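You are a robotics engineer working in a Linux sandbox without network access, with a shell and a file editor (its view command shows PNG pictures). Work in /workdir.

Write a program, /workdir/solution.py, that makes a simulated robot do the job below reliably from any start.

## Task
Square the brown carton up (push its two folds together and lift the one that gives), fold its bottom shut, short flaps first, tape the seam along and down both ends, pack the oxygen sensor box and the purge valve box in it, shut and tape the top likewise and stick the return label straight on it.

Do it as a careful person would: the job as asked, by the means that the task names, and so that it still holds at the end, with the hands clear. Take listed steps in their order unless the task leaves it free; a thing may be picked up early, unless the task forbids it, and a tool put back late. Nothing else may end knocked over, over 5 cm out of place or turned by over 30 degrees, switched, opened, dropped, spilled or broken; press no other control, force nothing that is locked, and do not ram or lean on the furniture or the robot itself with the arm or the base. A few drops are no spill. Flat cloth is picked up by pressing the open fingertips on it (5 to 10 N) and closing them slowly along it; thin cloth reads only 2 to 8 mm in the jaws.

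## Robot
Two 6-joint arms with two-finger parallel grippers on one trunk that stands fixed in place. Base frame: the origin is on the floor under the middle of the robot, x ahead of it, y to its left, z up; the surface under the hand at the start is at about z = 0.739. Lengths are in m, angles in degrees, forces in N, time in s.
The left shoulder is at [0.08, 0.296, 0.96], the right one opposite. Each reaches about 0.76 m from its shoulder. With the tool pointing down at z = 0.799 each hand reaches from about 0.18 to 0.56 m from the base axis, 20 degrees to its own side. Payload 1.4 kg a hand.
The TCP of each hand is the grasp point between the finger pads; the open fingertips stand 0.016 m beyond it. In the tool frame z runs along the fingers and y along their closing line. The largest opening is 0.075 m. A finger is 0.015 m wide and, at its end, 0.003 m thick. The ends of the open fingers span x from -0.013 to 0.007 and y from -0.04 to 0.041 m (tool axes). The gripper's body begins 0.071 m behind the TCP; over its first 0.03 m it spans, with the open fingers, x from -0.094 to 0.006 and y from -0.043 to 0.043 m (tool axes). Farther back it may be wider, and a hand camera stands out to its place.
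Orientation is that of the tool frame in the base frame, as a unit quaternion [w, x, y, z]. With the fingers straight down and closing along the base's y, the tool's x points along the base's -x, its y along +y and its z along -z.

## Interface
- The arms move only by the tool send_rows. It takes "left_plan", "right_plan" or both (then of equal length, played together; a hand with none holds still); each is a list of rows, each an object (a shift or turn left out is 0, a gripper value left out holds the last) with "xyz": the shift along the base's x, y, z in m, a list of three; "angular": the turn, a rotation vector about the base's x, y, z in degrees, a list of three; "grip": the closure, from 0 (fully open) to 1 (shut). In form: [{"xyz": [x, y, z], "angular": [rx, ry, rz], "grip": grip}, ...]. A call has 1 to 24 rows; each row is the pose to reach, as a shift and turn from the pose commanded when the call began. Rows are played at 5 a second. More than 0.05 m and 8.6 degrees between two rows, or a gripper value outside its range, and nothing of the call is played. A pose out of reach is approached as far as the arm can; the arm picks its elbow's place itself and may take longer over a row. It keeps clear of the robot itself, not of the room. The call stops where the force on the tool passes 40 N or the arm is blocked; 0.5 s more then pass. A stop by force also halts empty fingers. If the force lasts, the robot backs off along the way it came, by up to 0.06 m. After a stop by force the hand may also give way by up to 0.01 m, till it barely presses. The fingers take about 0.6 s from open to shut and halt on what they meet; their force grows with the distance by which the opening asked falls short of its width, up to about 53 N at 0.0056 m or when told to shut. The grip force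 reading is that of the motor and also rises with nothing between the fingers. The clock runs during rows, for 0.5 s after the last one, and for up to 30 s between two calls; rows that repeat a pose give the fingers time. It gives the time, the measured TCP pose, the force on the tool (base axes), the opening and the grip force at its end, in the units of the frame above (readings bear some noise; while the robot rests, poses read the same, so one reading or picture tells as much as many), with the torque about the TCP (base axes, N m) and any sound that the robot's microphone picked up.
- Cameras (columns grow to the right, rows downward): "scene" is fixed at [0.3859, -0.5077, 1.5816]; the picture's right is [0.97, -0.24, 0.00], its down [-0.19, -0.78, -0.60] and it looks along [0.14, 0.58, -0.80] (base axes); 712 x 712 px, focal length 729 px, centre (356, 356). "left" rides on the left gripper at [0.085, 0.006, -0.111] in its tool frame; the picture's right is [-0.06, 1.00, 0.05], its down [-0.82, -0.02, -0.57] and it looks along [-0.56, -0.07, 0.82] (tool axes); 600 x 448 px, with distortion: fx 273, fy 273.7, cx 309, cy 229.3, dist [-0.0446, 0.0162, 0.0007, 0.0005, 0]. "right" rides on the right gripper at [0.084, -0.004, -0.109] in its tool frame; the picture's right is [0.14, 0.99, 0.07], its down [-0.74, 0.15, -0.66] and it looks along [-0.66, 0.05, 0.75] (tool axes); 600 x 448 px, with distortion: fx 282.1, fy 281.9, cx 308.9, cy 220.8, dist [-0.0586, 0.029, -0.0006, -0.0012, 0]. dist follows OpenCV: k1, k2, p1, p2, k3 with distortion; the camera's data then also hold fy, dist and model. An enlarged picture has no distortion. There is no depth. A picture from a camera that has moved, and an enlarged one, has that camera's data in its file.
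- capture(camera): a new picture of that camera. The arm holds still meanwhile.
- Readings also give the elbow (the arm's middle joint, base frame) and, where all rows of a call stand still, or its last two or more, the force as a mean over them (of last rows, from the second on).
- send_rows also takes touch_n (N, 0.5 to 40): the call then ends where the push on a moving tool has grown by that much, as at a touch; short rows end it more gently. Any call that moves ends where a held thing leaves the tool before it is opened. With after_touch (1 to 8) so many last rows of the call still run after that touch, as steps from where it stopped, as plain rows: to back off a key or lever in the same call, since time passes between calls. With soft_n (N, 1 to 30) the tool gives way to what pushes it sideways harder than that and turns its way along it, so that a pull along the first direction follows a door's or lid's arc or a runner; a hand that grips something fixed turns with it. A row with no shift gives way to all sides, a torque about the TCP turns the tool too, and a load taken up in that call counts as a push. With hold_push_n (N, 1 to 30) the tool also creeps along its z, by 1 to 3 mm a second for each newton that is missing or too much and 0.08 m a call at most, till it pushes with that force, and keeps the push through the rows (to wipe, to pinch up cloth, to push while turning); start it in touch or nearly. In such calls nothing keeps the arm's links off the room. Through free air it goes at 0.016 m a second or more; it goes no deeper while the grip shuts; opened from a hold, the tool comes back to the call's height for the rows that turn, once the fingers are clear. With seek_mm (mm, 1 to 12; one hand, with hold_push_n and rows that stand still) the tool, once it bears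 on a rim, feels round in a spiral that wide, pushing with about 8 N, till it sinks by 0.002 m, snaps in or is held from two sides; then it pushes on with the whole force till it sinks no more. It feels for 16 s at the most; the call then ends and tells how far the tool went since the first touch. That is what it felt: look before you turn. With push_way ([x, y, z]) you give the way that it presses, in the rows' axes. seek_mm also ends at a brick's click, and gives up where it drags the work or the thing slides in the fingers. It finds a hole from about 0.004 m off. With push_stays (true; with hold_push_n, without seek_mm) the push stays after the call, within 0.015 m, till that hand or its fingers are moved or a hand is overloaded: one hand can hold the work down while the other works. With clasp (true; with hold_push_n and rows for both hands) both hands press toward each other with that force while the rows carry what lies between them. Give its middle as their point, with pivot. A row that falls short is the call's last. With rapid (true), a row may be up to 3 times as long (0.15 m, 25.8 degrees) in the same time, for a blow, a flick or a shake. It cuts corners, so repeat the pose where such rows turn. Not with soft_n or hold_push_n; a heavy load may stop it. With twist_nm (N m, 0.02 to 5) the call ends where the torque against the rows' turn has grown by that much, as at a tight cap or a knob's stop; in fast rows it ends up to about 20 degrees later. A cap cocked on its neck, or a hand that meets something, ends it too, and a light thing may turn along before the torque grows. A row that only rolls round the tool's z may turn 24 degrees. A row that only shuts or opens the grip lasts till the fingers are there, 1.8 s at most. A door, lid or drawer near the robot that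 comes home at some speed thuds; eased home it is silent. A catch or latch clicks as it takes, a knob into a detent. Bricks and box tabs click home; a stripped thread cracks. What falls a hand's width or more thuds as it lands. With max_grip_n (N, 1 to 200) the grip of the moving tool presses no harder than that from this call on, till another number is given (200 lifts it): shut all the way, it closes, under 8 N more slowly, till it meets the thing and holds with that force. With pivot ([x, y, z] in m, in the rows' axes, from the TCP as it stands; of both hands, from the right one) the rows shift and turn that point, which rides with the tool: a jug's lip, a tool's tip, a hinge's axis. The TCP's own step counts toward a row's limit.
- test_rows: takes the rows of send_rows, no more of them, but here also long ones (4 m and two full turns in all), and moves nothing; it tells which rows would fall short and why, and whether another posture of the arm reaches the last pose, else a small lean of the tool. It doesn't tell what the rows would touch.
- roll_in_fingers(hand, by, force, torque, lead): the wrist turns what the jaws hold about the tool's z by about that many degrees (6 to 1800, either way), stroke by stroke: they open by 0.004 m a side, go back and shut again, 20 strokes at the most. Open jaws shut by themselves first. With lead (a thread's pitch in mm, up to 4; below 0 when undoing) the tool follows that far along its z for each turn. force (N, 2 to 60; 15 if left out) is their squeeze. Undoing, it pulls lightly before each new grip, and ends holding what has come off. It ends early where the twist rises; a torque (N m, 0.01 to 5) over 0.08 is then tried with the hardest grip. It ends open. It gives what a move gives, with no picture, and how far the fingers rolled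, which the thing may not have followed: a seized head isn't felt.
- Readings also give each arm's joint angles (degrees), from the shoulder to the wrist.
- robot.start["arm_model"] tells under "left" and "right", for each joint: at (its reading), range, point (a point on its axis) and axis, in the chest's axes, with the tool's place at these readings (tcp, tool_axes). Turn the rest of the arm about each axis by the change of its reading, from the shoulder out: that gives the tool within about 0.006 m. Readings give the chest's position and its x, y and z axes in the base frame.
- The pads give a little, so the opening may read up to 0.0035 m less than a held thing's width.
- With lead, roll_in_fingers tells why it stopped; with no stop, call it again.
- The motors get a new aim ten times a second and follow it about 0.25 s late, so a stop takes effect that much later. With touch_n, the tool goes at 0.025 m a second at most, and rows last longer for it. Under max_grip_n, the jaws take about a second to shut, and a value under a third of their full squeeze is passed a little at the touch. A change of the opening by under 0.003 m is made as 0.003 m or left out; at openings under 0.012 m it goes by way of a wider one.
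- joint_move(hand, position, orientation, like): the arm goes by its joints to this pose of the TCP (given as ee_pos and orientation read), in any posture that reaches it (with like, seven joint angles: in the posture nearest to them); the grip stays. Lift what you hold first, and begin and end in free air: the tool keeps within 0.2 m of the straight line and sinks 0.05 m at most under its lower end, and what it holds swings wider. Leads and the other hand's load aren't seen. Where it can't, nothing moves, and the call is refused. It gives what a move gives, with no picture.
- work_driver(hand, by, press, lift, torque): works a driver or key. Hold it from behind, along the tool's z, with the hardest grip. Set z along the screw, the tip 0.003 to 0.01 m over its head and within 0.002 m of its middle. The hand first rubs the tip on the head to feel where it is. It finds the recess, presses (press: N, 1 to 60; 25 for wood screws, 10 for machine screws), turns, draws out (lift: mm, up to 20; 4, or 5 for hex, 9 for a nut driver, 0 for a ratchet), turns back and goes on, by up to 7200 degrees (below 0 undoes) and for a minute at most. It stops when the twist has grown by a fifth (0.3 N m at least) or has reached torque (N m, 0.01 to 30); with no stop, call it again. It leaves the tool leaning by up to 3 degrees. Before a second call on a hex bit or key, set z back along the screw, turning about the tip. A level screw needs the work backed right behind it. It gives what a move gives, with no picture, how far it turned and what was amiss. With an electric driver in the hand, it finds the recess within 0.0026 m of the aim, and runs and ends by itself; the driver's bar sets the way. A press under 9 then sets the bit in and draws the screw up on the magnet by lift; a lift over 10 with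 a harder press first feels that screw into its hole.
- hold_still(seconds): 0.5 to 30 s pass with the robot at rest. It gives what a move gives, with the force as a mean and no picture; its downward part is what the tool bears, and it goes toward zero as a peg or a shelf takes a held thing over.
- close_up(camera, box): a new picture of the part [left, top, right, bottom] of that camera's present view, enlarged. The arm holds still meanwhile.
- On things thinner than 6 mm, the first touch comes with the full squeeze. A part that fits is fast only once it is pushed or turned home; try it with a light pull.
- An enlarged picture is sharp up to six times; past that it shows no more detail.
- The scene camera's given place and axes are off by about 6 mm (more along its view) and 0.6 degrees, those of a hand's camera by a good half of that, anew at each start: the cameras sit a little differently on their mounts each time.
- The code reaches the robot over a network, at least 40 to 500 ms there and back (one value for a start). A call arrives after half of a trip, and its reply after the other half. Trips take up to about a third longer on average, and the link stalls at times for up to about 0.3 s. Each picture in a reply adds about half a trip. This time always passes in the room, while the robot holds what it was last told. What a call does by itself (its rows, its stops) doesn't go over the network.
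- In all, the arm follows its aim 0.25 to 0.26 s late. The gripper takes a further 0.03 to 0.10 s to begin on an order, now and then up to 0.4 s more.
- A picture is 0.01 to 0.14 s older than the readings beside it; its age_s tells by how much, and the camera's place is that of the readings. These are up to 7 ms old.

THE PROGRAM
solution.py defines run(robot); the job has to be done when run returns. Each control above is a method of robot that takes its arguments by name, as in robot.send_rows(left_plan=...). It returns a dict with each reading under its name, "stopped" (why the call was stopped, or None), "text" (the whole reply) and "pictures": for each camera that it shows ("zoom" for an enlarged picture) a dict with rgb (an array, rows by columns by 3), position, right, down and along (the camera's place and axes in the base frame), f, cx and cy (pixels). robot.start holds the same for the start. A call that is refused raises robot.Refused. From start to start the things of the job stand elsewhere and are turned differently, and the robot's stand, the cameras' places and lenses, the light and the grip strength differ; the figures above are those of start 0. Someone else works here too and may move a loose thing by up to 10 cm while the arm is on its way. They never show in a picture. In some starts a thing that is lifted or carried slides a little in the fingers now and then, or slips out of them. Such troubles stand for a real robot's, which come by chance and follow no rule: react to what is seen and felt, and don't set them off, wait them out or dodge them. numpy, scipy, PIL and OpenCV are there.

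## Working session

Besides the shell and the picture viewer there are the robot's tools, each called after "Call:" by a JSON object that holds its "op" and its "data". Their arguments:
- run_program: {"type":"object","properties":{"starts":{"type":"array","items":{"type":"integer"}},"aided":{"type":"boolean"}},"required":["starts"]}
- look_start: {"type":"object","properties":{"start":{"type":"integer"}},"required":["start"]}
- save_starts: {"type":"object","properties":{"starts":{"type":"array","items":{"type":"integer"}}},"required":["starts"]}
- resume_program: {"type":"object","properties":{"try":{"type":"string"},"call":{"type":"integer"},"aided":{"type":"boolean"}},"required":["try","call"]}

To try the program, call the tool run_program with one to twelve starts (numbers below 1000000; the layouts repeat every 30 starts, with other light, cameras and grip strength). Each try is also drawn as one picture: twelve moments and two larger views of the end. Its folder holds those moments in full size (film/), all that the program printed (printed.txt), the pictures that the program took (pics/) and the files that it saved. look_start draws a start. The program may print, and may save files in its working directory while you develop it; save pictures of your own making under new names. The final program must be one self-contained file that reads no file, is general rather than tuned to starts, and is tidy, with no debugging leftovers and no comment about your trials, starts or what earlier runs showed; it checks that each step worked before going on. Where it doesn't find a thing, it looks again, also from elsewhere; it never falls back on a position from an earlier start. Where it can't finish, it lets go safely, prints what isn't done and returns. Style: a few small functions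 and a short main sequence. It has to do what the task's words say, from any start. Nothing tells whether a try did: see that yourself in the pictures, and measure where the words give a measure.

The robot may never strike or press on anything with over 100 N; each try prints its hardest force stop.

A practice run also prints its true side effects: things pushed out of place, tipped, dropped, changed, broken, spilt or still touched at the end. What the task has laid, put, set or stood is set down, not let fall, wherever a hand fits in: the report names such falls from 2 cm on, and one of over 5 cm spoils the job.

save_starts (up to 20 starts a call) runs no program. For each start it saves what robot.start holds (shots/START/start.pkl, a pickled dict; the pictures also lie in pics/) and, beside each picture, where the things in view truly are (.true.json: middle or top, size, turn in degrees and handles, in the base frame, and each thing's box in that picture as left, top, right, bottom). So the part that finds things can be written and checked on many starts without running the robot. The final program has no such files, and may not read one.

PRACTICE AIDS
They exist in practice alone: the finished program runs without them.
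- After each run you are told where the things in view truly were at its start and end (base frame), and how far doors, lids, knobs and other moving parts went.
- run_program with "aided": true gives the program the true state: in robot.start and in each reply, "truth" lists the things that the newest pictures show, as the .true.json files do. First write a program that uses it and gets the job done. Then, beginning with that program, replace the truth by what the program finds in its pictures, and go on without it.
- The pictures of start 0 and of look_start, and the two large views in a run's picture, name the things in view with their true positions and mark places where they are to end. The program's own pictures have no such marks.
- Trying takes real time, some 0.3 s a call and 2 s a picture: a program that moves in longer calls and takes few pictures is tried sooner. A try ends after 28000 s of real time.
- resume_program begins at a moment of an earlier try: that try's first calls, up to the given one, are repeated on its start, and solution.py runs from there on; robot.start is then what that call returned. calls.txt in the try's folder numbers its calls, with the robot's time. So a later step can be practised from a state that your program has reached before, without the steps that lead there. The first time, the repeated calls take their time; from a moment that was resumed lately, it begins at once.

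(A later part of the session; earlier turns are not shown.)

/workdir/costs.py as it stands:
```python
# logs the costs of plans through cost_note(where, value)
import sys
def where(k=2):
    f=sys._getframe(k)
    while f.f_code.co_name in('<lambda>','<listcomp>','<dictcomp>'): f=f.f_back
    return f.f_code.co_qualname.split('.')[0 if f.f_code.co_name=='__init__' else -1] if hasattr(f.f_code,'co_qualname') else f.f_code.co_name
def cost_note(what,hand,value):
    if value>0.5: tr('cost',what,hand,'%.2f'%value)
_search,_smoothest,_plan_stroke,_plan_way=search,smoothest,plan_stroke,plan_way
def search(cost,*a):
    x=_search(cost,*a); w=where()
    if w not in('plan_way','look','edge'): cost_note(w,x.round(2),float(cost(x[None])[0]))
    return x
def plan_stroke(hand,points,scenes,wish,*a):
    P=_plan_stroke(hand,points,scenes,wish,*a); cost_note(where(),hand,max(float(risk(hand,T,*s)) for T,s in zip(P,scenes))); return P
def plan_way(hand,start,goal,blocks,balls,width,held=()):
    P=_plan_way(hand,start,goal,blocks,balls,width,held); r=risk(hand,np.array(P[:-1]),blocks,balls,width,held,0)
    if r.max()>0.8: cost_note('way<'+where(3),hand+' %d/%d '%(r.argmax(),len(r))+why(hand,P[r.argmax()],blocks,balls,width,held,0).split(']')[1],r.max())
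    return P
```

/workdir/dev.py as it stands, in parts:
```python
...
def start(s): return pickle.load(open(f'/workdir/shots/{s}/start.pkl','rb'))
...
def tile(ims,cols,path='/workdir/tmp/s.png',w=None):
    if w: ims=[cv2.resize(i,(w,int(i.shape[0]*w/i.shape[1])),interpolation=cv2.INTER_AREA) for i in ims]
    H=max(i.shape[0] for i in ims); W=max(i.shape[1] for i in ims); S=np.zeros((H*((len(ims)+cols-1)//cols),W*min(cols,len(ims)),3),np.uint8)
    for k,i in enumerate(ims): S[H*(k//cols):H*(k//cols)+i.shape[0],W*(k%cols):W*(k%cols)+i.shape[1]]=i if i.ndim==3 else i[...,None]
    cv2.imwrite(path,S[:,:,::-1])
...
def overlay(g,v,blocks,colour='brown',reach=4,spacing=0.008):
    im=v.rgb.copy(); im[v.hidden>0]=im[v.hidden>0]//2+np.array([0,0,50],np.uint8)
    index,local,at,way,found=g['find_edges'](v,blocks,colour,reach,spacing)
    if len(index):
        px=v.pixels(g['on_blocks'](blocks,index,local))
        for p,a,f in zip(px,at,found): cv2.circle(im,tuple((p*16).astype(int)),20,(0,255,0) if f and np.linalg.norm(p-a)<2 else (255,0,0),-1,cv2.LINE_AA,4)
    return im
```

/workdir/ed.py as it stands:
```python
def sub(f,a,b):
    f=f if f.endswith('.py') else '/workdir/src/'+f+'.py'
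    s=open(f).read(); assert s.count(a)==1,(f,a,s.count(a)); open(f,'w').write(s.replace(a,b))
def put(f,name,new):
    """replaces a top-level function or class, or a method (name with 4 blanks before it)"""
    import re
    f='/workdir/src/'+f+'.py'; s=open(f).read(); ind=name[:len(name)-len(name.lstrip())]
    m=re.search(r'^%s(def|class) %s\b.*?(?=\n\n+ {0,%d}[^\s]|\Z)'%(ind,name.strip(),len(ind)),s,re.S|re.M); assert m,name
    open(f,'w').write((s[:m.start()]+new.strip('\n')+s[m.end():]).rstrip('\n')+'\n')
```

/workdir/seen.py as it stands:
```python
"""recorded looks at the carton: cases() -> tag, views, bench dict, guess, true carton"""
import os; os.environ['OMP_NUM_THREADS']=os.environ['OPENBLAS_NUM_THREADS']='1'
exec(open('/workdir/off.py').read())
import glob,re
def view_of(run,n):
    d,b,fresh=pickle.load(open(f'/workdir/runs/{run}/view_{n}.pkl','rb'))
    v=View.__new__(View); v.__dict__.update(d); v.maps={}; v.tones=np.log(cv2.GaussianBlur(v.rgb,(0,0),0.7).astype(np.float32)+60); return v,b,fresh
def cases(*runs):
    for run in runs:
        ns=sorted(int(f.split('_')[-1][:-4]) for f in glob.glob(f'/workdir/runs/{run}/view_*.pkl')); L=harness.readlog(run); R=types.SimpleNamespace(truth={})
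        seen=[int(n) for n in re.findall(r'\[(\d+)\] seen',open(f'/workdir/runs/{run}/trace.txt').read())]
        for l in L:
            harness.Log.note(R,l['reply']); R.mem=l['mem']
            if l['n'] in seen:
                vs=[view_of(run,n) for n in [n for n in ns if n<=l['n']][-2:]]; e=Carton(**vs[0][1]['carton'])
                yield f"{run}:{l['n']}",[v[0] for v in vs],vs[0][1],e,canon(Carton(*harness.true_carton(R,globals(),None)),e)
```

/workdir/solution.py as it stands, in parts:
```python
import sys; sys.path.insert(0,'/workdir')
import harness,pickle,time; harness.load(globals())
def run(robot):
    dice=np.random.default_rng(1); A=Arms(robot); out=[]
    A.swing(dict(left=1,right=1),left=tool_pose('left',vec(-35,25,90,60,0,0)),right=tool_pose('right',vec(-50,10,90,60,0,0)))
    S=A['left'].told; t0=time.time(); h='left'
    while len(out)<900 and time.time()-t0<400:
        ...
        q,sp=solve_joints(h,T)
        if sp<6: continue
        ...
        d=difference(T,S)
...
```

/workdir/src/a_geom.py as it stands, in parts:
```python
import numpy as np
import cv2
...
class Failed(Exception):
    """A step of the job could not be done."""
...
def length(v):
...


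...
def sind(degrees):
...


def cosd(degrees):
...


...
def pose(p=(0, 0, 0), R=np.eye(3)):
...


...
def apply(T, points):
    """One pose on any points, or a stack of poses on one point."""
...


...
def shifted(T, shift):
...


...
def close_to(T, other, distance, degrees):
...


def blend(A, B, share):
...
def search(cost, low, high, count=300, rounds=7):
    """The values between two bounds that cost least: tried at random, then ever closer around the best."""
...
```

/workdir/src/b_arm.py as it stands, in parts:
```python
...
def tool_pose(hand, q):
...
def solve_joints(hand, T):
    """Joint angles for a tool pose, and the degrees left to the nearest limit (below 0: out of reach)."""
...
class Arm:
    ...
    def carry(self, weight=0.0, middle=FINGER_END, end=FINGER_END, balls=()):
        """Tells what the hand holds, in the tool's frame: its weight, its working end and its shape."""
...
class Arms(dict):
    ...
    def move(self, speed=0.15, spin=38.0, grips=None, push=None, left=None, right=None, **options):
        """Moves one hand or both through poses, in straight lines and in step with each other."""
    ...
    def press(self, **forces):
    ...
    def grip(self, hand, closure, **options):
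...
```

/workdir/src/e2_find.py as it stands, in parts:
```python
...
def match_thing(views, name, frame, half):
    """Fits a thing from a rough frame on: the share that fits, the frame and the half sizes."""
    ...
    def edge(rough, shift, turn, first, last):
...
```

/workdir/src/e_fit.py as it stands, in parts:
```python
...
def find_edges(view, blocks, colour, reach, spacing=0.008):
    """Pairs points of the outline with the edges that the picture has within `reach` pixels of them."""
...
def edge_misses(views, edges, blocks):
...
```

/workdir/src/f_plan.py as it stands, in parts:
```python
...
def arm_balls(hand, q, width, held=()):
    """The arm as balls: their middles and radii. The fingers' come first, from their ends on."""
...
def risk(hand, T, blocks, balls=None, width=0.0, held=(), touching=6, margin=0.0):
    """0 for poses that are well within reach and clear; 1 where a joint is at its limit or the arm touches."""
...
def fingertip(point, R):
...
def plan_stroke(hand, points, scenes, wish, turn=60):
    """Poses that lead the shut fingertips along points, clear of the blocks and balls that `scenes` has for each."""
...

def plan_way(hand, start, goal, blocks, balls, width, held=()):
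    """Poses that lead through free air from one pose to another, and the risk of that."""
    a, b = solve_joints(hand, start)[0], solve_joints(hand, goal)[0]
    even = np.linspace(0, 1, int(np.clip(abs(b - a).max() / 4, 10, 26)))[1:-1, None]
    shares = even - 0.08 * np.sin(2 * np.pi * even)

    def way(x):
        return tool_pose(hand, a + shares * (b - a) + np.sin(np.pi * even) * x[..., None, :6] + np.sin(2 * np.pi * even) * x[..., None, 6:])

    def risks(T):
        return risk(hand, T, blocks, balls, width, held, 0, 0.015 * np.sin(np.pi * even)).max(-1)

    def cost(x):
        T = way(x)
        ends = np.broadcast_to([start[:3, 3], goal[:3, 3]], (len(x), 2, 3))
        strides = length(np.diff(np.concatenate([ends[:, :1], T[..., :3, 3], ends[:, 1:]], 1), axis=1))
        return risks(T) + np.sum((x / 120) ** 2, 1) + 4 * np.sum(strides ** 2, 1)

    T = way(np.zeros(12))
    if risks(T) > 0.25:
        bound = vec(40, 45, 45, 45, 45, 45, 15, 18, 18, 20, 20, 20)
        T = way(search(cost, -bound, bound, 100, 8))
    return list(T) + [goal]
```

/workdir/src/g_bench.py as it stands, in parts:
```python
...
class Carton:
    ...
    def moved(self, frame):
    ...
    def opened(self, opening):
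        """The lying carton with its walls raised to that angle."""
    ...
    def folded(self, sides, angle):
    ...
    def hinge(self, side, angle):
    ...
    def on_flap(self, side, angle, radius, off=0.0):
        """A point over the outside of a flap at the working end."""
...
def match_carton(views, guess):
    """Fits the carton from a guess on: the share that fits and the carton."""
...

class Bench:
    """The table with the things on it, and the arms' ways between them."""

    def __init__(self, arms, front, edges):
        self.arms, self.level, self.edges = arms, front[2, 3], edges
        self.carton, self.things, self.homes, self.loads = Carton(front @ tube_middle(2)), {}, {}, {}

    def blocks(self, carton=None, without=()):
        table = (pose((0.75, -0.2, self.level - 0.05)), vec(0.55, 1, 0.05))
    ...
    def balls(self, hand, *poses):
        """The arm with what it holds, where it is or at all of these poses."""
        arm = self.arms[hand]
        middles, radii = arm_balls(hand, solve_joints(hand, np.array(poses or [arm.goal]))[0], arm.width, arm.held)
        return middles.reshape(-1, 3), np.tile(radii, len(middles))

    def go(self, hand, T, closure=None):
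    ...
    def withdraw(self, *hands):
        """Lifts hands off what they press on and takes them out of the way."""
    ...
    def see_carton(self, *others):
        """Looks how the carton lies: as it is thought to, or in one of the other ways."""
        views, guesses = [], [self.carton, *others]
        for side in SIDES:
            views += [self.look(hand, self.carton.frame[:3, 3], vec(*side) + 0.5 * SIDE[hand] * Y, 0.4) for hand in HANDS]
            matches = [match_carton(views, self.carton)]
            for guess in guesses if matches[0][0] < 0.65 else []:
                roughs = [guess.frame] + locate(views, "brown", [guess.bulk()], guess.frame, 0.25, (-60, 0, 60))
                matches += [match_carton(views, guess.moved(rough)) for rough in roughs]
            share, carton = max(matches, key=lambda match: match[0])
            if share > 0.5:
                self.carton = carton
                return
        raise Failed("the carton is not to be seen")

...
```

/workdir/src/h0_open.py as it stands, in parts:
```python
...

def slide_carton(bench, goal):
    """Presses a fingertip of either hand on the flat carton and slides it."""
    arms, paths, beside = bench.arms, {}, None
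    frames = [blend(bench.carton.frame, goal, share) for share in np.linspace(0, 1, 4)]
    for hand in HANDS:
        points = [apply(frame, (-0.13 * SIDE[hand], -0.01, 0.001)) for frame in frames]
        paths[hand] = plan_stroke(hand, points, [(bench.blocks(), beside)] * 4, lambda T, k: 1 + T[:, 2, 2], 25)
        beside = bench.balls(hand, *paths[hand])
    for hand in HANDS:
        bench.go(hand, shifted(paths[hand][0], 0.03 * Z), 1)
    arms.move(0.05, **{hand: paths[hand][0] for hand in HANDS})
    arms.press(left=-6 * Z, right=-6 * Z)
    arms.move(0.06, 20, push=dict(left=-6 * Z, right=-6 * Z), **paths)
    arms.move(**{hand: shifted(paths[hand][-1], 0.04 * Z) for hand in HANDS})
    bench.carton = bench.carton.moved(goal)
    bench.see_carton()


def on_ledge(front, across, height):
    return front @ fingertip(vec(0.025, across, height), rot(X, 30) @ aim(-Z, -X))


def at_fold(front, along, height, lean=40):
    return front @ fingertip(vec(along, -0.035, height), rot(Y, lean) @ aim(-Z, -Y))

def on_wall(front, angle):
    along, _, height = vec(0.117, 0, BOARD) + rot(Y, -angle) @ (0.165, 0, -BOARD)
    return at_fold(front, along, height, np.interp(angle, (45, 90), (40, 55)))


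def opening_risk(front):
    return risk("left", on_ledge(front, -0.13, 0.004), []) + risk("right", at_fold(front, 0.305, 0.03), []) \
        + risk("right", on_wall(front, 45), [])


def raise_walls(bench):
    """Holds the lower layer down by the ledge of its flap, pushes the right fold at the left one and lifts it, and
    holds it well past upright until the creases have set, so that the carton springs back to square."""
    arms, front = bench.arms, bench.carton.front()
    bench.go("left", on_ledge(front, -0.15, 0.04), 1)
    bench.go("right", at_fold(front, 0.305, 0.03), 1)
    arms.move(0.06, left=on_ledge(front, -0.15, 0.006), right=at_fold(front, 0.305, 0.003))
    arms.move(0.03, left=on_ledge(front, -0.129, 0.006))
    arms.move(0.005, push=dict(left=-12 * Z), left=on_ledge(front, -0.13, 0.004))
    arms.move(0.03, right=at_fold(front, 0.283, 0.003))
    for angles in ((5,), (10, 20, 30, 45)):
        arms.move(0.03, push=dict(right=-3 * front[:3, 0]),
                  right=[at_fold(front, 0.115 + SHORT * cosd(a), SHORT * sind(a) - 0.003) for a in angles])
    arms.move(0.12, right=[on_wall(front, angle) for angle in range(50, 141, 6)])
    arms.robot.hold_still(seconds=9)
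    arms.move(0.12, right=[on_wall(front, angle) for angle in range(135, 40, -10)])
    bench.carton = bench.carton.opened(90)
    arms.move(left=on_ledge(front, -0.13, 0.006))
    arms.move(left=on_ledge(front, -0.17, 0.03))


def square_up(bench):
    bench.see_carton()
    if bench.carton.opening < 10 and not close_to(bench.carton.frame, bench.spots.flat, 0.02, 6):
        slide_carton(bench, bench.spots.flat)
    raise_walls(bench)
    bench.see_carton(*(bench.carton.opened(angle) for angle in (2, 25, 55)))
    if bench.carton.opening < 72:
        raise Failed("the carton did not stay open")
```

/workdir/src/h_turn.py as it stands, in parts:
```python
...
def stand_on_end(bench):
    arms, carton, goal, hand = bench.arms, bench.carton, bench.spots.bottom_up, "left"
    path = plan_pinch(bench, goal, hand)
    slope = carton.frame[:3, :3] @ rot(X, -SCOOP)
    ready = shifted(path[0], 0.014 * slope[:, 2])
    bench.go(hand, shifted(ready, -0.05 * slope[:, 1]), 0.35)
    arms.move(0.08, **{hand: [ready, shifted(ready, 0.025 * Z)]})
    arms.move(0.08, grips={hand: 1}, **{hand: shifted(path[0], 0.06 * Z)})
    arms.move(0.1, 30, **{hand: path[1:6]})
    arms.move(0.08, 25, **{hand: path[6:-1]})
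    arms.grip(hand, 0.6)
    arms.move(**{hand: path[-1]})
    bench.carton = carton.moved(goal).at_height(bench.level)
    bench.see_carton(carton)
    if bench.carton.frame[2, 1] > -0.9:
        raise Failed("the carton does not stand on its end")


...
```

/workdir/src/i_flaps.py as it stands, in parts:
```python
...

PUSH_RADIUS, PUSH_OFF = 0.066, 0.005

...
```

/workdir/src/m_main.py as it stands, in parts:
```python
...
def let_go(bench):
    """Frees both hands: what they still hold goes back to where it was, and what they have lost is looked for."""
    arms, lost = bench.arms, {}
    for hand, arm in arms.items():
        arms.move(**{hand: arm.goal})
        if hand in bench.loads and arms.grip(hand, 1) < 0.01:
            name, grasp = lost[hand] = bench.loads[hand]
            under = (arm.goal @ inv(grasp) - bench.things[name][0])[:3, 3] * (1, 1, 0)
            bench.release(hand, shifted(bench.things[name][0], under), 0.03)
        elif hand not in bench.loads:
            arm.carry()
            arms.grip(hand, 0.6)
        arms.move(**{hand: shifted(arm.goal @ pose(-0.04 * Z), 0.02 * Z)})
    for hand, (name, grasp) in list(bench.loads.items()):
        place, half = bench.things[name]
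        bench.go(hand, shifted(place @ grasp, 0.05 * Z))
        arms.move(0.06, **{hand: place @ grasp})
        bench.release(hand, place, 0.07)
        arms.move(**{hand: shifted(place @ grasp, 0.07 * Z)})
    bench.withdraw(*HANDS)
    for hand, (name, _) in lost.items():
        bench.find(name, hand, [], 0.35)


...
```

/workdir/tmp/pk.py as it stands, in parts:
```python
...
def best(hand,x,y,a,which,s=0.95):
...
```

```bash
cd /workdir && python3 - <<'E'
from ed import *
put('f_plan','plan_way','''
def plan_way(hand, start, goal, blocks, balls, width, held=()):
    """Poses that lead through free air from one pose to another."""
    a, b = solve_joints(hand, start)[0], solve_joints(hand, goal)[0]
    even = np.linspace(0, 1, int(np.clip(abs(b - a).max() / 4, 10, 26)))[1:-1, None]
    shares = even - 0.08 * np.sin(2 * np.pi * even)

    def way(x):
        bow = (x * abs(x) * vec(40, 45, 45, 45, 45, 45, 15, 18, 18, 20, 20, 20))[..., None, :]
        return tool_pose(hand, a + shares * (b - a) + np.sin(np.pi * even) * bow[..., :6] + np.sin(2 * np.pi * even) * bow[..., 6:])

    def risks(T):
        return risk(hand, T, blocks, balls, width, held, 0, 0.015 * np.sin(np.pi * even))

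    def cost(x):
        T = way(x)
        ends = np.broadcast_to([start[:3, 3], goal[:3, 3]], (len(x), 2, 3))
        strides = length(np.diff(np.concatenate([ends[:, :1], T[..., :3, 3], ends[:, 1:]], 1), axis=1))
        return length(risks(T)) + 0.12 * np.sum(x ** 4, 1) + 4 * np.sum(strides ** 2, 1)

    T = way(np.zeros(12))
    if risks(T).max() > 0.25:
        T = way(search(cost, -np.ones(12), np.ones(12), 100, 8))
    return list(T) + [goal]
''')
sub('g_bench','''        arm = self.arms[hand]
        way = plan_way''','''        arm = self.arms[hand]
        if solve_joints(hand, T)[1] < -8:
            raise Failed(f"the {hand} hand does not reach that far")
        way = plan_way''')
put('h0_open','slide_carton','''
def slide_carton(bench, goal):
    """Presses a fingertip of either hand on the flat carton and slides it."""
    arms, paths, beside, down = bench.arms, {}, None, dict(left=-5 * Z, right=-5 * Z)
    frames = [blend(bench.carton.frame, goal, share) for share in np.linspace(0, 1, 4)]
    for hand in HANDS:
        points = [apply(frame, (-0.13 * SIDE[hand], -0.01, 0.003)) for frame in frames]
        paths[hand] = plan_stroke(hand, points, [(bench.blocks(), beside)] * 4, lambda T, k: 1 + T[:, 2, 2], 25)
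        beside = bench.balls(hand, *paths[hand])
    for hand in HANDS:
        bench.go(hand, shifted(paths[hand][0], 0.03 * Z), 1)
    arms.move(0.05, **{hand: paths[hand][0] for hand in HANDS})
    arms.press(**down)
    arms.move(0.06, 20, push=down, **paths)
    ends = {hand: path[-1] for hand, path in paths.items()}
    for _ in range(2):
        lags = {hand: (apply(T, FINGER_END) - arms[hand].tip()) * (1, 1, 0) for hand, T in ends.items()}
        arms.move(0.06, push=down, **{hand: shifted(arms[hand].goal, lag) for hand, lag in lags.items()})
    arms.move(0.06, **ends)
    arms.move(**{hand: shifted(T, 0.04 * Z) for hand, T in ends.items()})
    bench.carton = bench.carton.moved(goal)
    bench.see_carton()
''')
put('h0_open','at_fold','''
def at_fold(front, along, height, lean=45):
    """The open right hand with the end of its lower finger there."""
    return front @ pose((along, -0.035, height), rot(Y, lean) @ aim(-Z, -Y)) @ pose(-LOWER_FINGER)
''')
sub('h0_open','def slide_carton','LOWER_FINGER = FINGER_END - 0.025 * Y\n\n\ndef slide_carton')
put('h0_open','on_wall','''
def on_wall(front, angle):
    along, _, height = vec(0.117, 0, BOARD) + rot(Y, -angle) @ (0.158, 0, -BOARD)
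    return at_fold(front, along, height, np.interp(angle, (45, 90), (45, 55)))
''')
put('h0_open','opening_risk','''
def opening_risk(front):
    return sum(risk("left", on_ledge(front, *place), [], margin=0.005) for place in ((-0.13, 0.004), (-0.15, 0.03))) \\
        + sum(risk("right", T, []) for T in (at_fold(front, 0.305, 0.03), on_wall(front, 45)))
''')
put('h0_open','raise_walls','''
def raise_walls(bench):
    """Holds the lower layer down by the ledge of its flap, pushes the right fold at the left one and lifts it, and
    holds it well past upright until the creases have set, so that the carton springs back to square."""
    arms, front, first = bench.arms, bench.carton.front(), bench.carton.opening
    bench.go("left", on_ledge(front, -0.15, 0.03), 1)
    arms.move(0.06, left=on_ledge(front, -0.15, 0.006))
    arms.move(0.03, left=on_ledge(front, -0.129, 0.006))
    arms.move(0.005, push=dict(left=-12 * Z), left=on_ledge(front, -0.13, 0.004))
    bench.go("right", at_fold(front, 0.305, 0.03), 1 / 3)
    arms["right"].carry(end=LOWER_FINGER)
    arms.move(0.04, push=dict(right=-1.5 * Z), right=at_fold(front, 0.303, 0.002))
    arms.move(0.03, push=dict(right=-1.5 * Z - 3.5 * front[:3, 0]), right=at_fold(front, 0.285, 0.002))
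    for angles in ((5,), (10, 20, 30, 45)):
        arms.move(0.04, push=dict(right=-3 * front[:3, 0] * (first < 10)),
                  right=[at_fold(front, 0.115 + SHORT * cosd(a), SHORT * sind(a) - 0.004) for a in angles])
    arms.move(0.12, right=[on_wall(front, angle) for angle in range(50, 141, 6)])
    arms.robot.hold_still(seconds=9)
    arms.move(0.12, right=[on_wall(front, angle) for angle in range(135, 40, -10)])
    arms["right"].carry()
    bench.carton = bench.carton.opened(90)
    arms.move(left=on_ledge(front, -0.13, 0.006))
    arms.move(0.08, grips=dict(right=1), left=on_ledge(front, -0.152, 0.03), right=arms["right"].goal)
''')
put('h0_open','square_up','''
def square_up(bench):
    bench.see_carton()
    for slack in (0.012, 0.015, 0.02):
        if bench.carton.opening < 10 and not close_to(bench.carton.frame, bench.spots.flat, slack, 300 * slack):
            slide_carton(bench, bench.spots.flat)
    raise_walls(bench)
    bench.see_carton(*(bench.carton.opened(angle) for angle in (2, 25, 55)))
    if bench.carton.opening < 82:
        raise Failed("the carton did not stay open")
''')
sub('h_turn','''    arms.move(0.08, 25, **{hand: path[6:-1]})
''','''    arms.move(0.08, 25, **{hand: path[6:-1] + [shifted(path[-2], 0.022 * Z)] * 6 + [path[-2]]})
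''')
s=open('src/i_flaps.py').read()
open('src/i_flaps.py','w').write(s[:s.index('PUSH_RADIUS')]+'''PUSH_OFF, CREASE_TORQUES = 0.005, (0.45, 0.3, 0.45, 0.3)


class Fold:
    """One hand's way over the outside of a flap, in its own half and clear of the other hand's poses beside(angle)."""

    def __init__(self, bench, hand, side, radius, last, beside, ending=None):
        self.hand, self.side, self.radius, self.torque = hand, side, radius, CREASE_TORQUES[side]
        self.carton, self.angles = Carton(bench.carton.frame, 90, bench.carton.flaps), np.linspace(0, last, round(last / 18) + 1)
        self.angle = self.rest = bench.carton.flaps[side]
        outward = -self.carton.hinge(side, 0)[:3, 2]

        def wish(T, k):
            middles, radii = arm_balls(hand, solve_joints(hand, T)[0], 0.0)
            own_half = np.min(((middles - self.carton.frame[:3, 3]) @ outward - radii)[..., :41], -1)
            return np.maximum(0, 0.6 - own_half / 0.015) ** 2 + (ending(T) if ending and self.angles[k] == last else 0)

        scenes = [(bench.blocks(self.carton.folded((side, side - 2), angle)),
                   beside(angle) and bench.balls(OTHER[hand], *beside(angle))) for angle in self.angles]
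        self.path = plan_stroke(hand, [self.carton.on_flap(side, a, radius, PUSH_OFF) for a in self.angles], scenes, wish)

    def place(self, angle, outwards=0.0, off=PUSH_OFF):
        step = np.clip(angle / self.angles[1], 0, len(self.path) - 1.001)
        lean = blend(self.path[int(step)], self.path[int(step) + 1], step % 1)[:3, :3]
        return fingertip(self.carton.on_flap(self.side, angle, self.radius + outwards, off), lean)

    def approach(self, bench):
        self.angle = self.rest = bench.carton.flaps[self.side]
        bench.go(self.hand, self.place(self.rest, 0.04 * (self.rest < 40), 0.035), 1)
        bench.arms.move(0.1, **{self.hand: self.place(self.rest, 0, 0.02)})

    def push(self):
        """The force on the flap: steeper than its face, so that the carton is less apt to slide or tip."""
        slant, share = np.clip(90 - self.angle, -4, 22), np.clip((self.angle - self.rest) / 14, 0, 1)
        return share * self.torque / (self.radius * cosd(slant)) * self.carton.hinge(self.side, self.angle + slant)[:3, 2]

    def keeps_up(self, arms):
        """Learns how stiff the crease is from how far the fingertip lags."""
        lag = (apply(self.place(self.angle), FINGER_END) - arms[self.hand].tip()) @ self.carton.hinge(self.side, self.angle)[:3, :3]
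        self.torque = max(0.4 * CREASE_TORQUES[self.side], self.torque + 11 * lag[2])
        if self.torque > 3.2 * CREASE_TORQUES[self.side] or length(lag) > 0.04:
            raise Failed("a flap did not fold")
        return abs(lag[2]) < 0.006


def bend(arms, folds, last, down=0.0, against=0.0):
    """Leads fingertips round their creases. A hand that is free presses down where it is and bears against the push."""
    first = min(fold.angle for fold in folds)
    for angle in np.linspace(first + 5, last, int((last - first) / 9) + 1):
        for fold in folds:
            fold.angle = max(fold.angle, angle)
        for _ in range(4):
            pushes = {fold.hand: fold.push() for fold in folds}
            bearing = {hand: -against * pushes[OTHER[hand]] * (1, 1, 0) - down * Z for hand in HANDS if down and hand not in pushes}
            arms.move(0.06, push=pushes | bearing, **{fold.hand: fold.place(fold.angle) for fold in folds},
                      **{hand: arms[hand].goal for hand in bearing})
            if all([fold.keeps_up(arms) for fold in folds]):
                break


class Brace:
    """One hand's pinch of a flap from above, by which it holds the carton, squares it and tilts the flap in."""

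    def __init__(self, bench, hand, side, most):
        self.hand, self.side, self.carton = hand, side, Carton(bench.carton.frame, 90, bench.carton.flaps)

        def grasp(x):
            return fingertip(-0.06 * Y, aim(x[..., :1] * X + Y, np.sign(x[..., 1:]) * X))

        def cost(x):
            return x[:, 0] ** 2 + sum(risk(hand, self.carton.hinge(side, angle) @ shifted(grasp(x), -off * Y),
                                           bench.blocks(self.carton.folded([side], angle)), None, 0.03, (), 12)
                                      for angle, off in ((0, 0.05), (0, 0), (most / 2, 0.05), (most, 0)))

        self.grasp = grasp(search(cost, (-1.2, -1), (1.2, 1), 40, 3))

    def place(self, angle, off=0.0, carton=None):
        return (carton or self.carton).hinge(self.side, angle) @ shifted(self.grasp, -off * Y)

    def take(self, bench):
        rest = bench.carton.flaps[self.side]
        bench.go(self.hand, self.place(rest, 0.05, bench.carton), 0.5)
        bench.arms.move(0.1, **{self.hand: self.place(rest, 0, bench.carton)})
        if bench.arms.grip(self.hand, 1) < 0.001:
            raise Failed("the hand missed the flap")
        bench.arms.move(0.05, 25, **{self.hand: self.place(rest)})
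        bench.carton = self.carton

    def crease(self, bench, most):
        """Tilts the flap in until it keeps half of that angle."""
        arms, rest = bench.arms, bench.carton.flaps[self.side]
        arms.move(0.06, 30, push={self.hand: -5 * Z}, **{self.hand: [self.place(a) for a in np.linspace(rest, most, 7)[1:]]})
        arms.robot.hold_still(seconds=2)
        arms.move(0.06, 30, push={self.hand: -2 * Z}, **{self.hand: [self.place(a * most) for a in (0.83, 0.67, 0.5)]})
        bench.carton = self.carton.folded([self.side], most / 2)

    def leave(self, bench):
        bench.arms.move(**{self.hand: bench.arms[self.hand].goal})
        bench.arms.grip(self.hand, 0.5)
        bench.arms.move(**{self.hand: self.place(bench.carton.flaps[self.side], 0.05)})


def fold_short_flaps(bench):
    """Bends them far in, so that they spring back to level."""
    arms, brace = bench.arms, Brace(bench, "right", RIGHT, 60)
    arms.grip("left", 1)
    left = Fold(bench, "left", LEFT, 0.06, 170, lambda angle: [brace.place(30), brace.place(36)] if angle < 80 else None)
    right = Fold(bench, "right", RIGHT, 0.06, 170, lambda angle: [left.place(angle), left.place(max(angle, 70))])
    if bench.carton.flaps[RIGHT] < 22 or bench.carton.flaps[LEFT] < 22:
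        bench.withdraw("left")
        brace.take(bench)
        brace.crease(bench, 60)
        left.approach(bench)
        bend(arms, [left], 70, 4, 0.8)
        brace.leave(bench)
    else:
        left.approach(bench)
    bench.carton = bench.carton.folded([LEFT], left.angle)
    right.approach(bench)
    bend(arms, [left, right], 168)
    arms.move(0.03, push={fold.hand: 1.3 * fold.push() for fold in (left, right)}, left=left.place(175), right=right.place(175))
    arms.robot.hold_still(seconds=3)
    for angles in ((150, 125, 100), (75, 50)):
        arms.move(0.08, **{fold.hand: [fold.place(angle) for angle in angles] for fold in (left, right)})
    bench.carton = left.carton.folded((LEFT, RIGHT), 94)
    bench.see_carton()


def fold_long_flaps(bench):
    """Folds them and leaves the left hand on them, a finger on either side of the seam."""
    arms, face, brace = bench.arms, bench.carton.face(), Brace(bench, "left", BACK, 0)

    def hold(across, tilt):
        return face @ fingertip(vec(0, across, PUSH_OFF), rot(X, -tilt) @ aim(X - Z, -X))

    holding = arm_balls("left", solve_joints("left", hold(0, 0))[0], 0.03)
    left = Fold(bench, "left", BACK, 0.066, 90, lambda angle: None, lambda T: np.sum((T - hold(0.02, 20))[:, :3, :3] ** 2, (1, 2)))
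    right = Fold(bench, "right", FRONT, 0.054, 90, lambda angle: [brace.place(0), left.place(angle)], lambda T: risk("right", T, [], holding))
    right.approach(bench)
    if right.rest < 30:
        brace.take(bench)
        bend(arms, [right], 90, 2, 1)
        brace.leave(bench)
    else:
        bend(arms, [right], 90)
    arms.press(right=-22 * Z)
    bench.carton = right.carton.folded([FRONT], 90)
    left.approach(bench)
    bend(arms, [left], 90, 22, 0.2)
    bench.carton = bench.carton.folded(range(4), 90)
    arms.move(0.03, push=dict(left=left.push()), left=hold(0.016, 8))
    arms.move(0.08, push=dict(left=left.push()), grips=dict(left=0.6), left=hold(0, 8))
    arms.move(0.02, 15, push=dict(left=1.7 * left.push()), left=hold(0, 0), right=right.place(90))
    arms.move(0.1, right=shifted(right.place(90) @ pose(-0.05 * Z), 0.02 * Z))
    arms.press(left=-22 * Z)
''')
sub('g_bench','''class Bench:''','''def read_flaps(views, carton):
    """Tries the flaps of the working end at all angles and keeps those at which their edges show best."""
    def support(side, angle):
        blocks = carton.folded([side], angle).blocks()
        edges = [find_edges(view, blocks, "brown", 3) for view in views]
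        return np.sum(1 / (1 + (edge_misses(views, edges, blocks) / 2) ** 2)) - 0.35 * sum(len(edge[0]) for edge in edges) \\
            - min(8, abs(angle - carton.flaps[side]))

    for side in (FRONT, BACK, LEFT, RIGHT):
        carton = carton.folded([side], max([carton.flaps[side], *range(0, 125, 4)], key=lambda angle: support(side, angle)))
    return carton


class Bench:''')
sub('g_bench','''            share, carton = max(matches, key=lambda match: match[0])
''','''            carton = match_carton(views, max(matches, key=lambda match: match[0])[1])[1]
            share, carton = match_carton(views, read_flaps(views, carton) if carton.frame[2, 1] < -0.9 else carton)
''')
sub('m_main','''        arms.move(**{hand: arm.goal})
        if hand in''','''        with suppress(Stopped):
            arms.move(**{hand: arm.at()})
        if hand in''')
sub('m_main','''        arms.move(**{hand: shifted(arm.goal @ pose(-0.04 * Z), 0.02 * Z)})''','''        with suppress(Stopped):
            arms.move(**{hand: shifted(arm.goal @ pose(-0.04 * Z), 0.02 * Z)})''')
sub('a_geom','import numpy as np','from contextlib import suppress\n\nimport numpy as np')
E
python3 whole.py 13 5 0 3 8 & python3 whole.py 13 1 11 10 2; wait
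cat > tmp/t1.py <<'E'
exec(open('/workdir/seen.py').read())
ims=[]
for run,n in (('087_start3',48),('087_start2',39)):
    v,b,fresh=view_of(run,n); fr,half=b['things']['gun']; sh,f2,_=match_thing([v],'gun',fr,half)
    ims+=[dev.overlay(globals(),v,[(F@T,h) for T,h in GUN_RED],'red') for F in (fr,f2)]
dev.tile(ims,2,w=500)
E
python3 tmp/t1.py
```

```text
Traceback (most recent call last):
  File "/workdir/whole.py", line 27, in <module>
    try: step(B)
         ~~~~^^^
  File "/workdir/src/h0_open.py", line 79, in square_up
    raise_walls(bench)
    ~~~~~~~~~~~^^^^^^^
  File "/workdir/src/h0_open.py", line 66, in raise_walls
    arms.robot.hold_still(seconds=9)
    ^^^^^^^^^^^^^^^^^^^^^
AttributeError: 'FakeRobot' object has no attribute 'hold_still'
Traceback (most recent call last):
  File "/workdir/whole.py", line 27, in <module>
    try: step(B)
         ~~~~^^^
  File "/workdir/src/h0_open.py", line 79, in square_up
    raise_walls(bench)
    ~~~~~~~~~~~^^^^^^^
  File "/workdir/src/h0_open.py", line 66, in raise_walls
    arms.robot.hold_still(seconds=9)
    ^^^^^^^^^^^^^^^^^^^^^
AttributeError: 'FakeRobot' object has no attribute 'hold_still'
```

View /workdir/tmp/s.png

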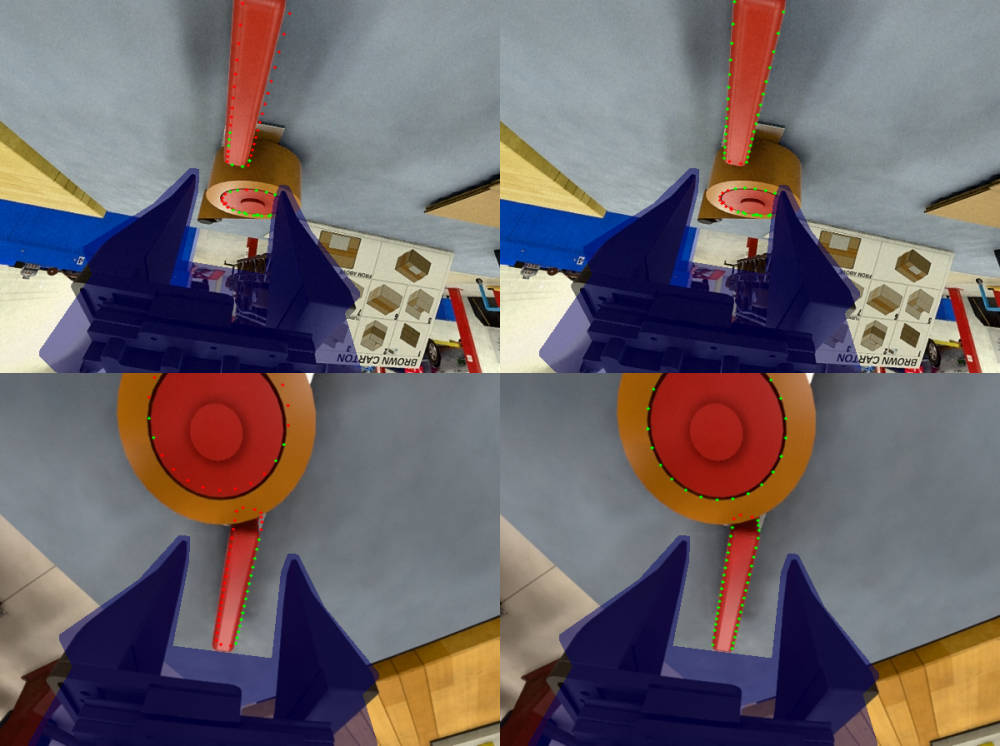

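```bash
cd /workdir && ls && wc -l src/*.py && cat go.sh && cat whole.py && cat off.py
```

```text
__pycache__
cache
costs.py
dev.py
dry.py
ed.py
exp.py
full.py
go.sh
harness.py
lg.py
off.py
pics
runs
seen.py
sheet.py
shots
solution.py
src
start0
tmp
tr.sh
v.sh
whole.py
wy.py
  140 src/a_geom.py
  231 src/b_arm.py
   66 src/c2_shapes.py
  127 src/c_camera.py
   83 src/e2_find.py
  115 src/e_fit.py
  103 src/f_plan.py
   88 src/g2_room.py
  199 src/g_bench.py
   82 src/h0_open.py
  101 src/h_turn.py
  159 src/i_flaps.py
  116 src/j_tape.py
   85 src/k_pack.py
   66 src/l_label.py
   68 src/m_main.py
 1829 total
#!/bin/bash
# go.sh UNTIL [run step]
F=None; [ -n "$2" ] && F="('$2',$3)" && python3 -c "import pickle;print('call',pickle.load(open('/workdir/runs/$2/step_$3.pkl','rb'))[0])"
printf "import sys; sys.path.insert(0,'/workdir')\nFROM=$F; UNTIL=$1\nexec(open('/workdir/full.py').read())\n$4\n_go=run\ndef run(robot): _go(robot)\n" > /workdir/solution.py
"""dry run of the whole job on recorded layouts: whole.py first last layouts..."""
import os; os.environ['OMP_NUM_THREADS']=os.environ['OPENBLAS_NUM_THREADS']='1'
exec(open('/workdir/off.py').read())
import time
LAY=pickle.load(open('/workdir/cache/lay.pkl','rb')); OUT=[]
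exec(open('/workdir/costs.py').read())
LIM={'way':0.9,'choose_spot':1,'free_place':1,'Fold':0.8,'plan_brace':1.5,'plan_box':1.5,'plan_rise':2,'carry':0.8,'plan_pinch':1,'slide':0.8,'plan_label':1,'hold_b':0.4,'':1}
def cost_note(what,hand,value):
    if value>=[l for k,l in LIM.items() if what.startswith(k)][0]: OUT.append(f"{what} {hand if isinstance(hand,str) else ''} {value:.1f}")
Bench.find=lambda *a:None
Bench.see_carton=lambda s,*a:[s.look(h,s.carton.frame[:3,3],vec(*SIDES[0])+0.5*SIDE[h]*Y,0.4) for h in HANDS]
View=lambda *a:None
def _take(s,name,hand,grasp,width,force): s.loads[hand]=name,grasp; s.arms.grip(hand,1-width/0.075)
Bench.take=_take
def bench_of(s):
    C,things,E=LAY[s]; st=dev.start(s); R=FakeRobot(st); A=R.A=Arms(R)
    for h in HANDS: A[h].mount=inv(A[h].read)@camera_pose(st['pictures'][h])
    A.swing(dict(left=1,right=1),**{h:tool_pose(h,vec(*q)) for h,q in zip(HANDS,LOOKOUTS[-1])})
    B=Bench(A,C,E); B.things=dict(things)
    B.things['leaflet']=things['leaflet'][0]@turned(Y,-60)@pose((0.15,0,-0.02)),vec(0.15,0.22,0.02)
    B.things['feeder']=things['label'][0]@pose((0.026,0,-FEEDER[2])),FEEDER; B.spots=Spots(B); return B
if __name__=='__main__':
  for s in map(int,sys.argv[2:]):
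    t0=time.time(); OUT.clear(); B=bench_of(s)
    for k,(name,step) in enumerate(STEPS[:int(sys.argv[1])]):
        OUT.append(f'#{k}')
        try: step(B)
        except Failed as e: OUT.append(f'FAILED {e}')
    print(s,'; '.join(OUT).replace('; #',' #').replace('  ',' '),'%.0fs %d calls'%(time.time()-t0,B.arms.robot.n),flush=True)
import sys,types; sys.path.insert(0,'/workdir')
import harness,dev; harness.load(globals()); exec(open('/workdir/exp.py').read())
def note(*a): pass
def fake(carton,things={}):
    arms={h:types.SimpleNamespace(hand=h,goal=tool_pose(h,vec(40*SIDE[h],-20,100,60,0,0)),width=0.0,held=()) for h in HANDS}
    return Bench(arms,0.74,carton.at_height(0.74),dict(things))
def lying(x,y,a,t=0,flaps=np.zeros(8),opening=90): return Carton(pose((x,y,0.9),rot(Z,a)@rot(X,t)),opening,flaps).at_height(0.74)
def layout(s):
    T=dev.truth(s); c=T.get('brown carton')
    if not c: return None
    things={k:(pose((*t['centre'][:2],0.74+t['size'][2]/2),rot(Z,t['yaw'])),np.array(t['size'])/2) for k,n in dict(blue='oxygen sensor box',green='purge valve box',feeder='label feeder',gun='red tape gun').items() for t in [T.get(n)] if t}
    return c['centre'][0],c['centre'][1],c['yaw'],things
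class FakeRobot:
    """plays rows without physics"""
    def __init__(s,start): s.start=start; s.r=dict(start); s.n=0; s.T={h:read_pose(start,h) for h in HANDS}; harness.LOG[0]=s
    def send_rows(s,**k):
        s.n+=1
        for h in HANDS:
            if h+'_plan' in k:
                a=s.A[h]; T=inv(a.stand)@a.goal; q=solve_joints(h,T)[0]; f=link_frames(h,q); T=tool_pose(h,q-a.zero-joint_give(weight_torques(f)+a.burden(f),a.way))
                s.r[h+'_ee_pos']=T[:3,3]; s.r[h+'_orientation']=np.roll(Rotation.from_matrix(T[:3,:3]).as_quat(),1)
                if 'grip' in k[h+'_plan'][-1]: s.r[h+'_grip_width']=0.075*(1-k[h+'_plan'][-1]['grip'])
        return dict(s.r,stopped=None,text='')
def dry(run,n):
    L=[l for l in harness.readlog(run) if l['n']<=n]; st=[l['reply'] for l in L if 'left_ee_pos' in l['reply']][-1]
    R=FakeRobot(st); A=R.A=Arms(R)
    for h in A: A[h].__dict__.update(L[-1]['arms'][h]); A[h].note(st)
    R.mem=L[-1]['mem']; R.truth={}
    for l in L: harness.Log.note(R,l['reply'])
    W=R.mem['W']; things={k:(W@pose(t['centre'],rot(Z,t['yaw'])),np.array(t['size'])/2) for k,n in dict(blue='oxygen sensor box',green='purge valve box',feeder='label feeder',label='return label',gun='red tape gun').items() for t in [R.truth.get(n)] if t}
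    return R,A,Bench(A,R.mem['C'][2,3],Carton(*harness.true_carton(R,globals(),None)),things)
def note(what,hand,value,least=0.0):
    if not what.startswith('bend'): print(f'  {what} {hand} {value:.2f}')
def cached(s):
    vs,T,C,W,raw=pickle.load(open(f'/workdir/cache/{s}.pkl','rb')); out=[]
    for d in vs:
        v=View.__new__(View); v.__dict__.update(d); out.append(v); v.maps={}; v.tones=np.log(cv2.GaussianBlur(v.rgb,(0,0),0.7).astype(np.float32)+60)
    true={k:(W@pose(t['centre'],rot(Z,t['yaw'])),np.array(t['size'])/2) for k,n in dict(NAMES,leaflet='leaflet').items() for t in [T.get(n) or dev.truth(s).get(n)] if t}
    return out,true,C,raw
CACHED=(0,1,2,3,4,5,7,8,9,10,11,14,15,16,18)
_cached=cached
def cached(s,balance=True):
    vs,true,C,raw=_cached(s)
    for v in vs: v.cast=np.zeros(3,np.float32)
    if balance: balance_colours({h:types.SimpleNamespace() for h in HANDS},vs,C)
    return vs,true,C,raw
```

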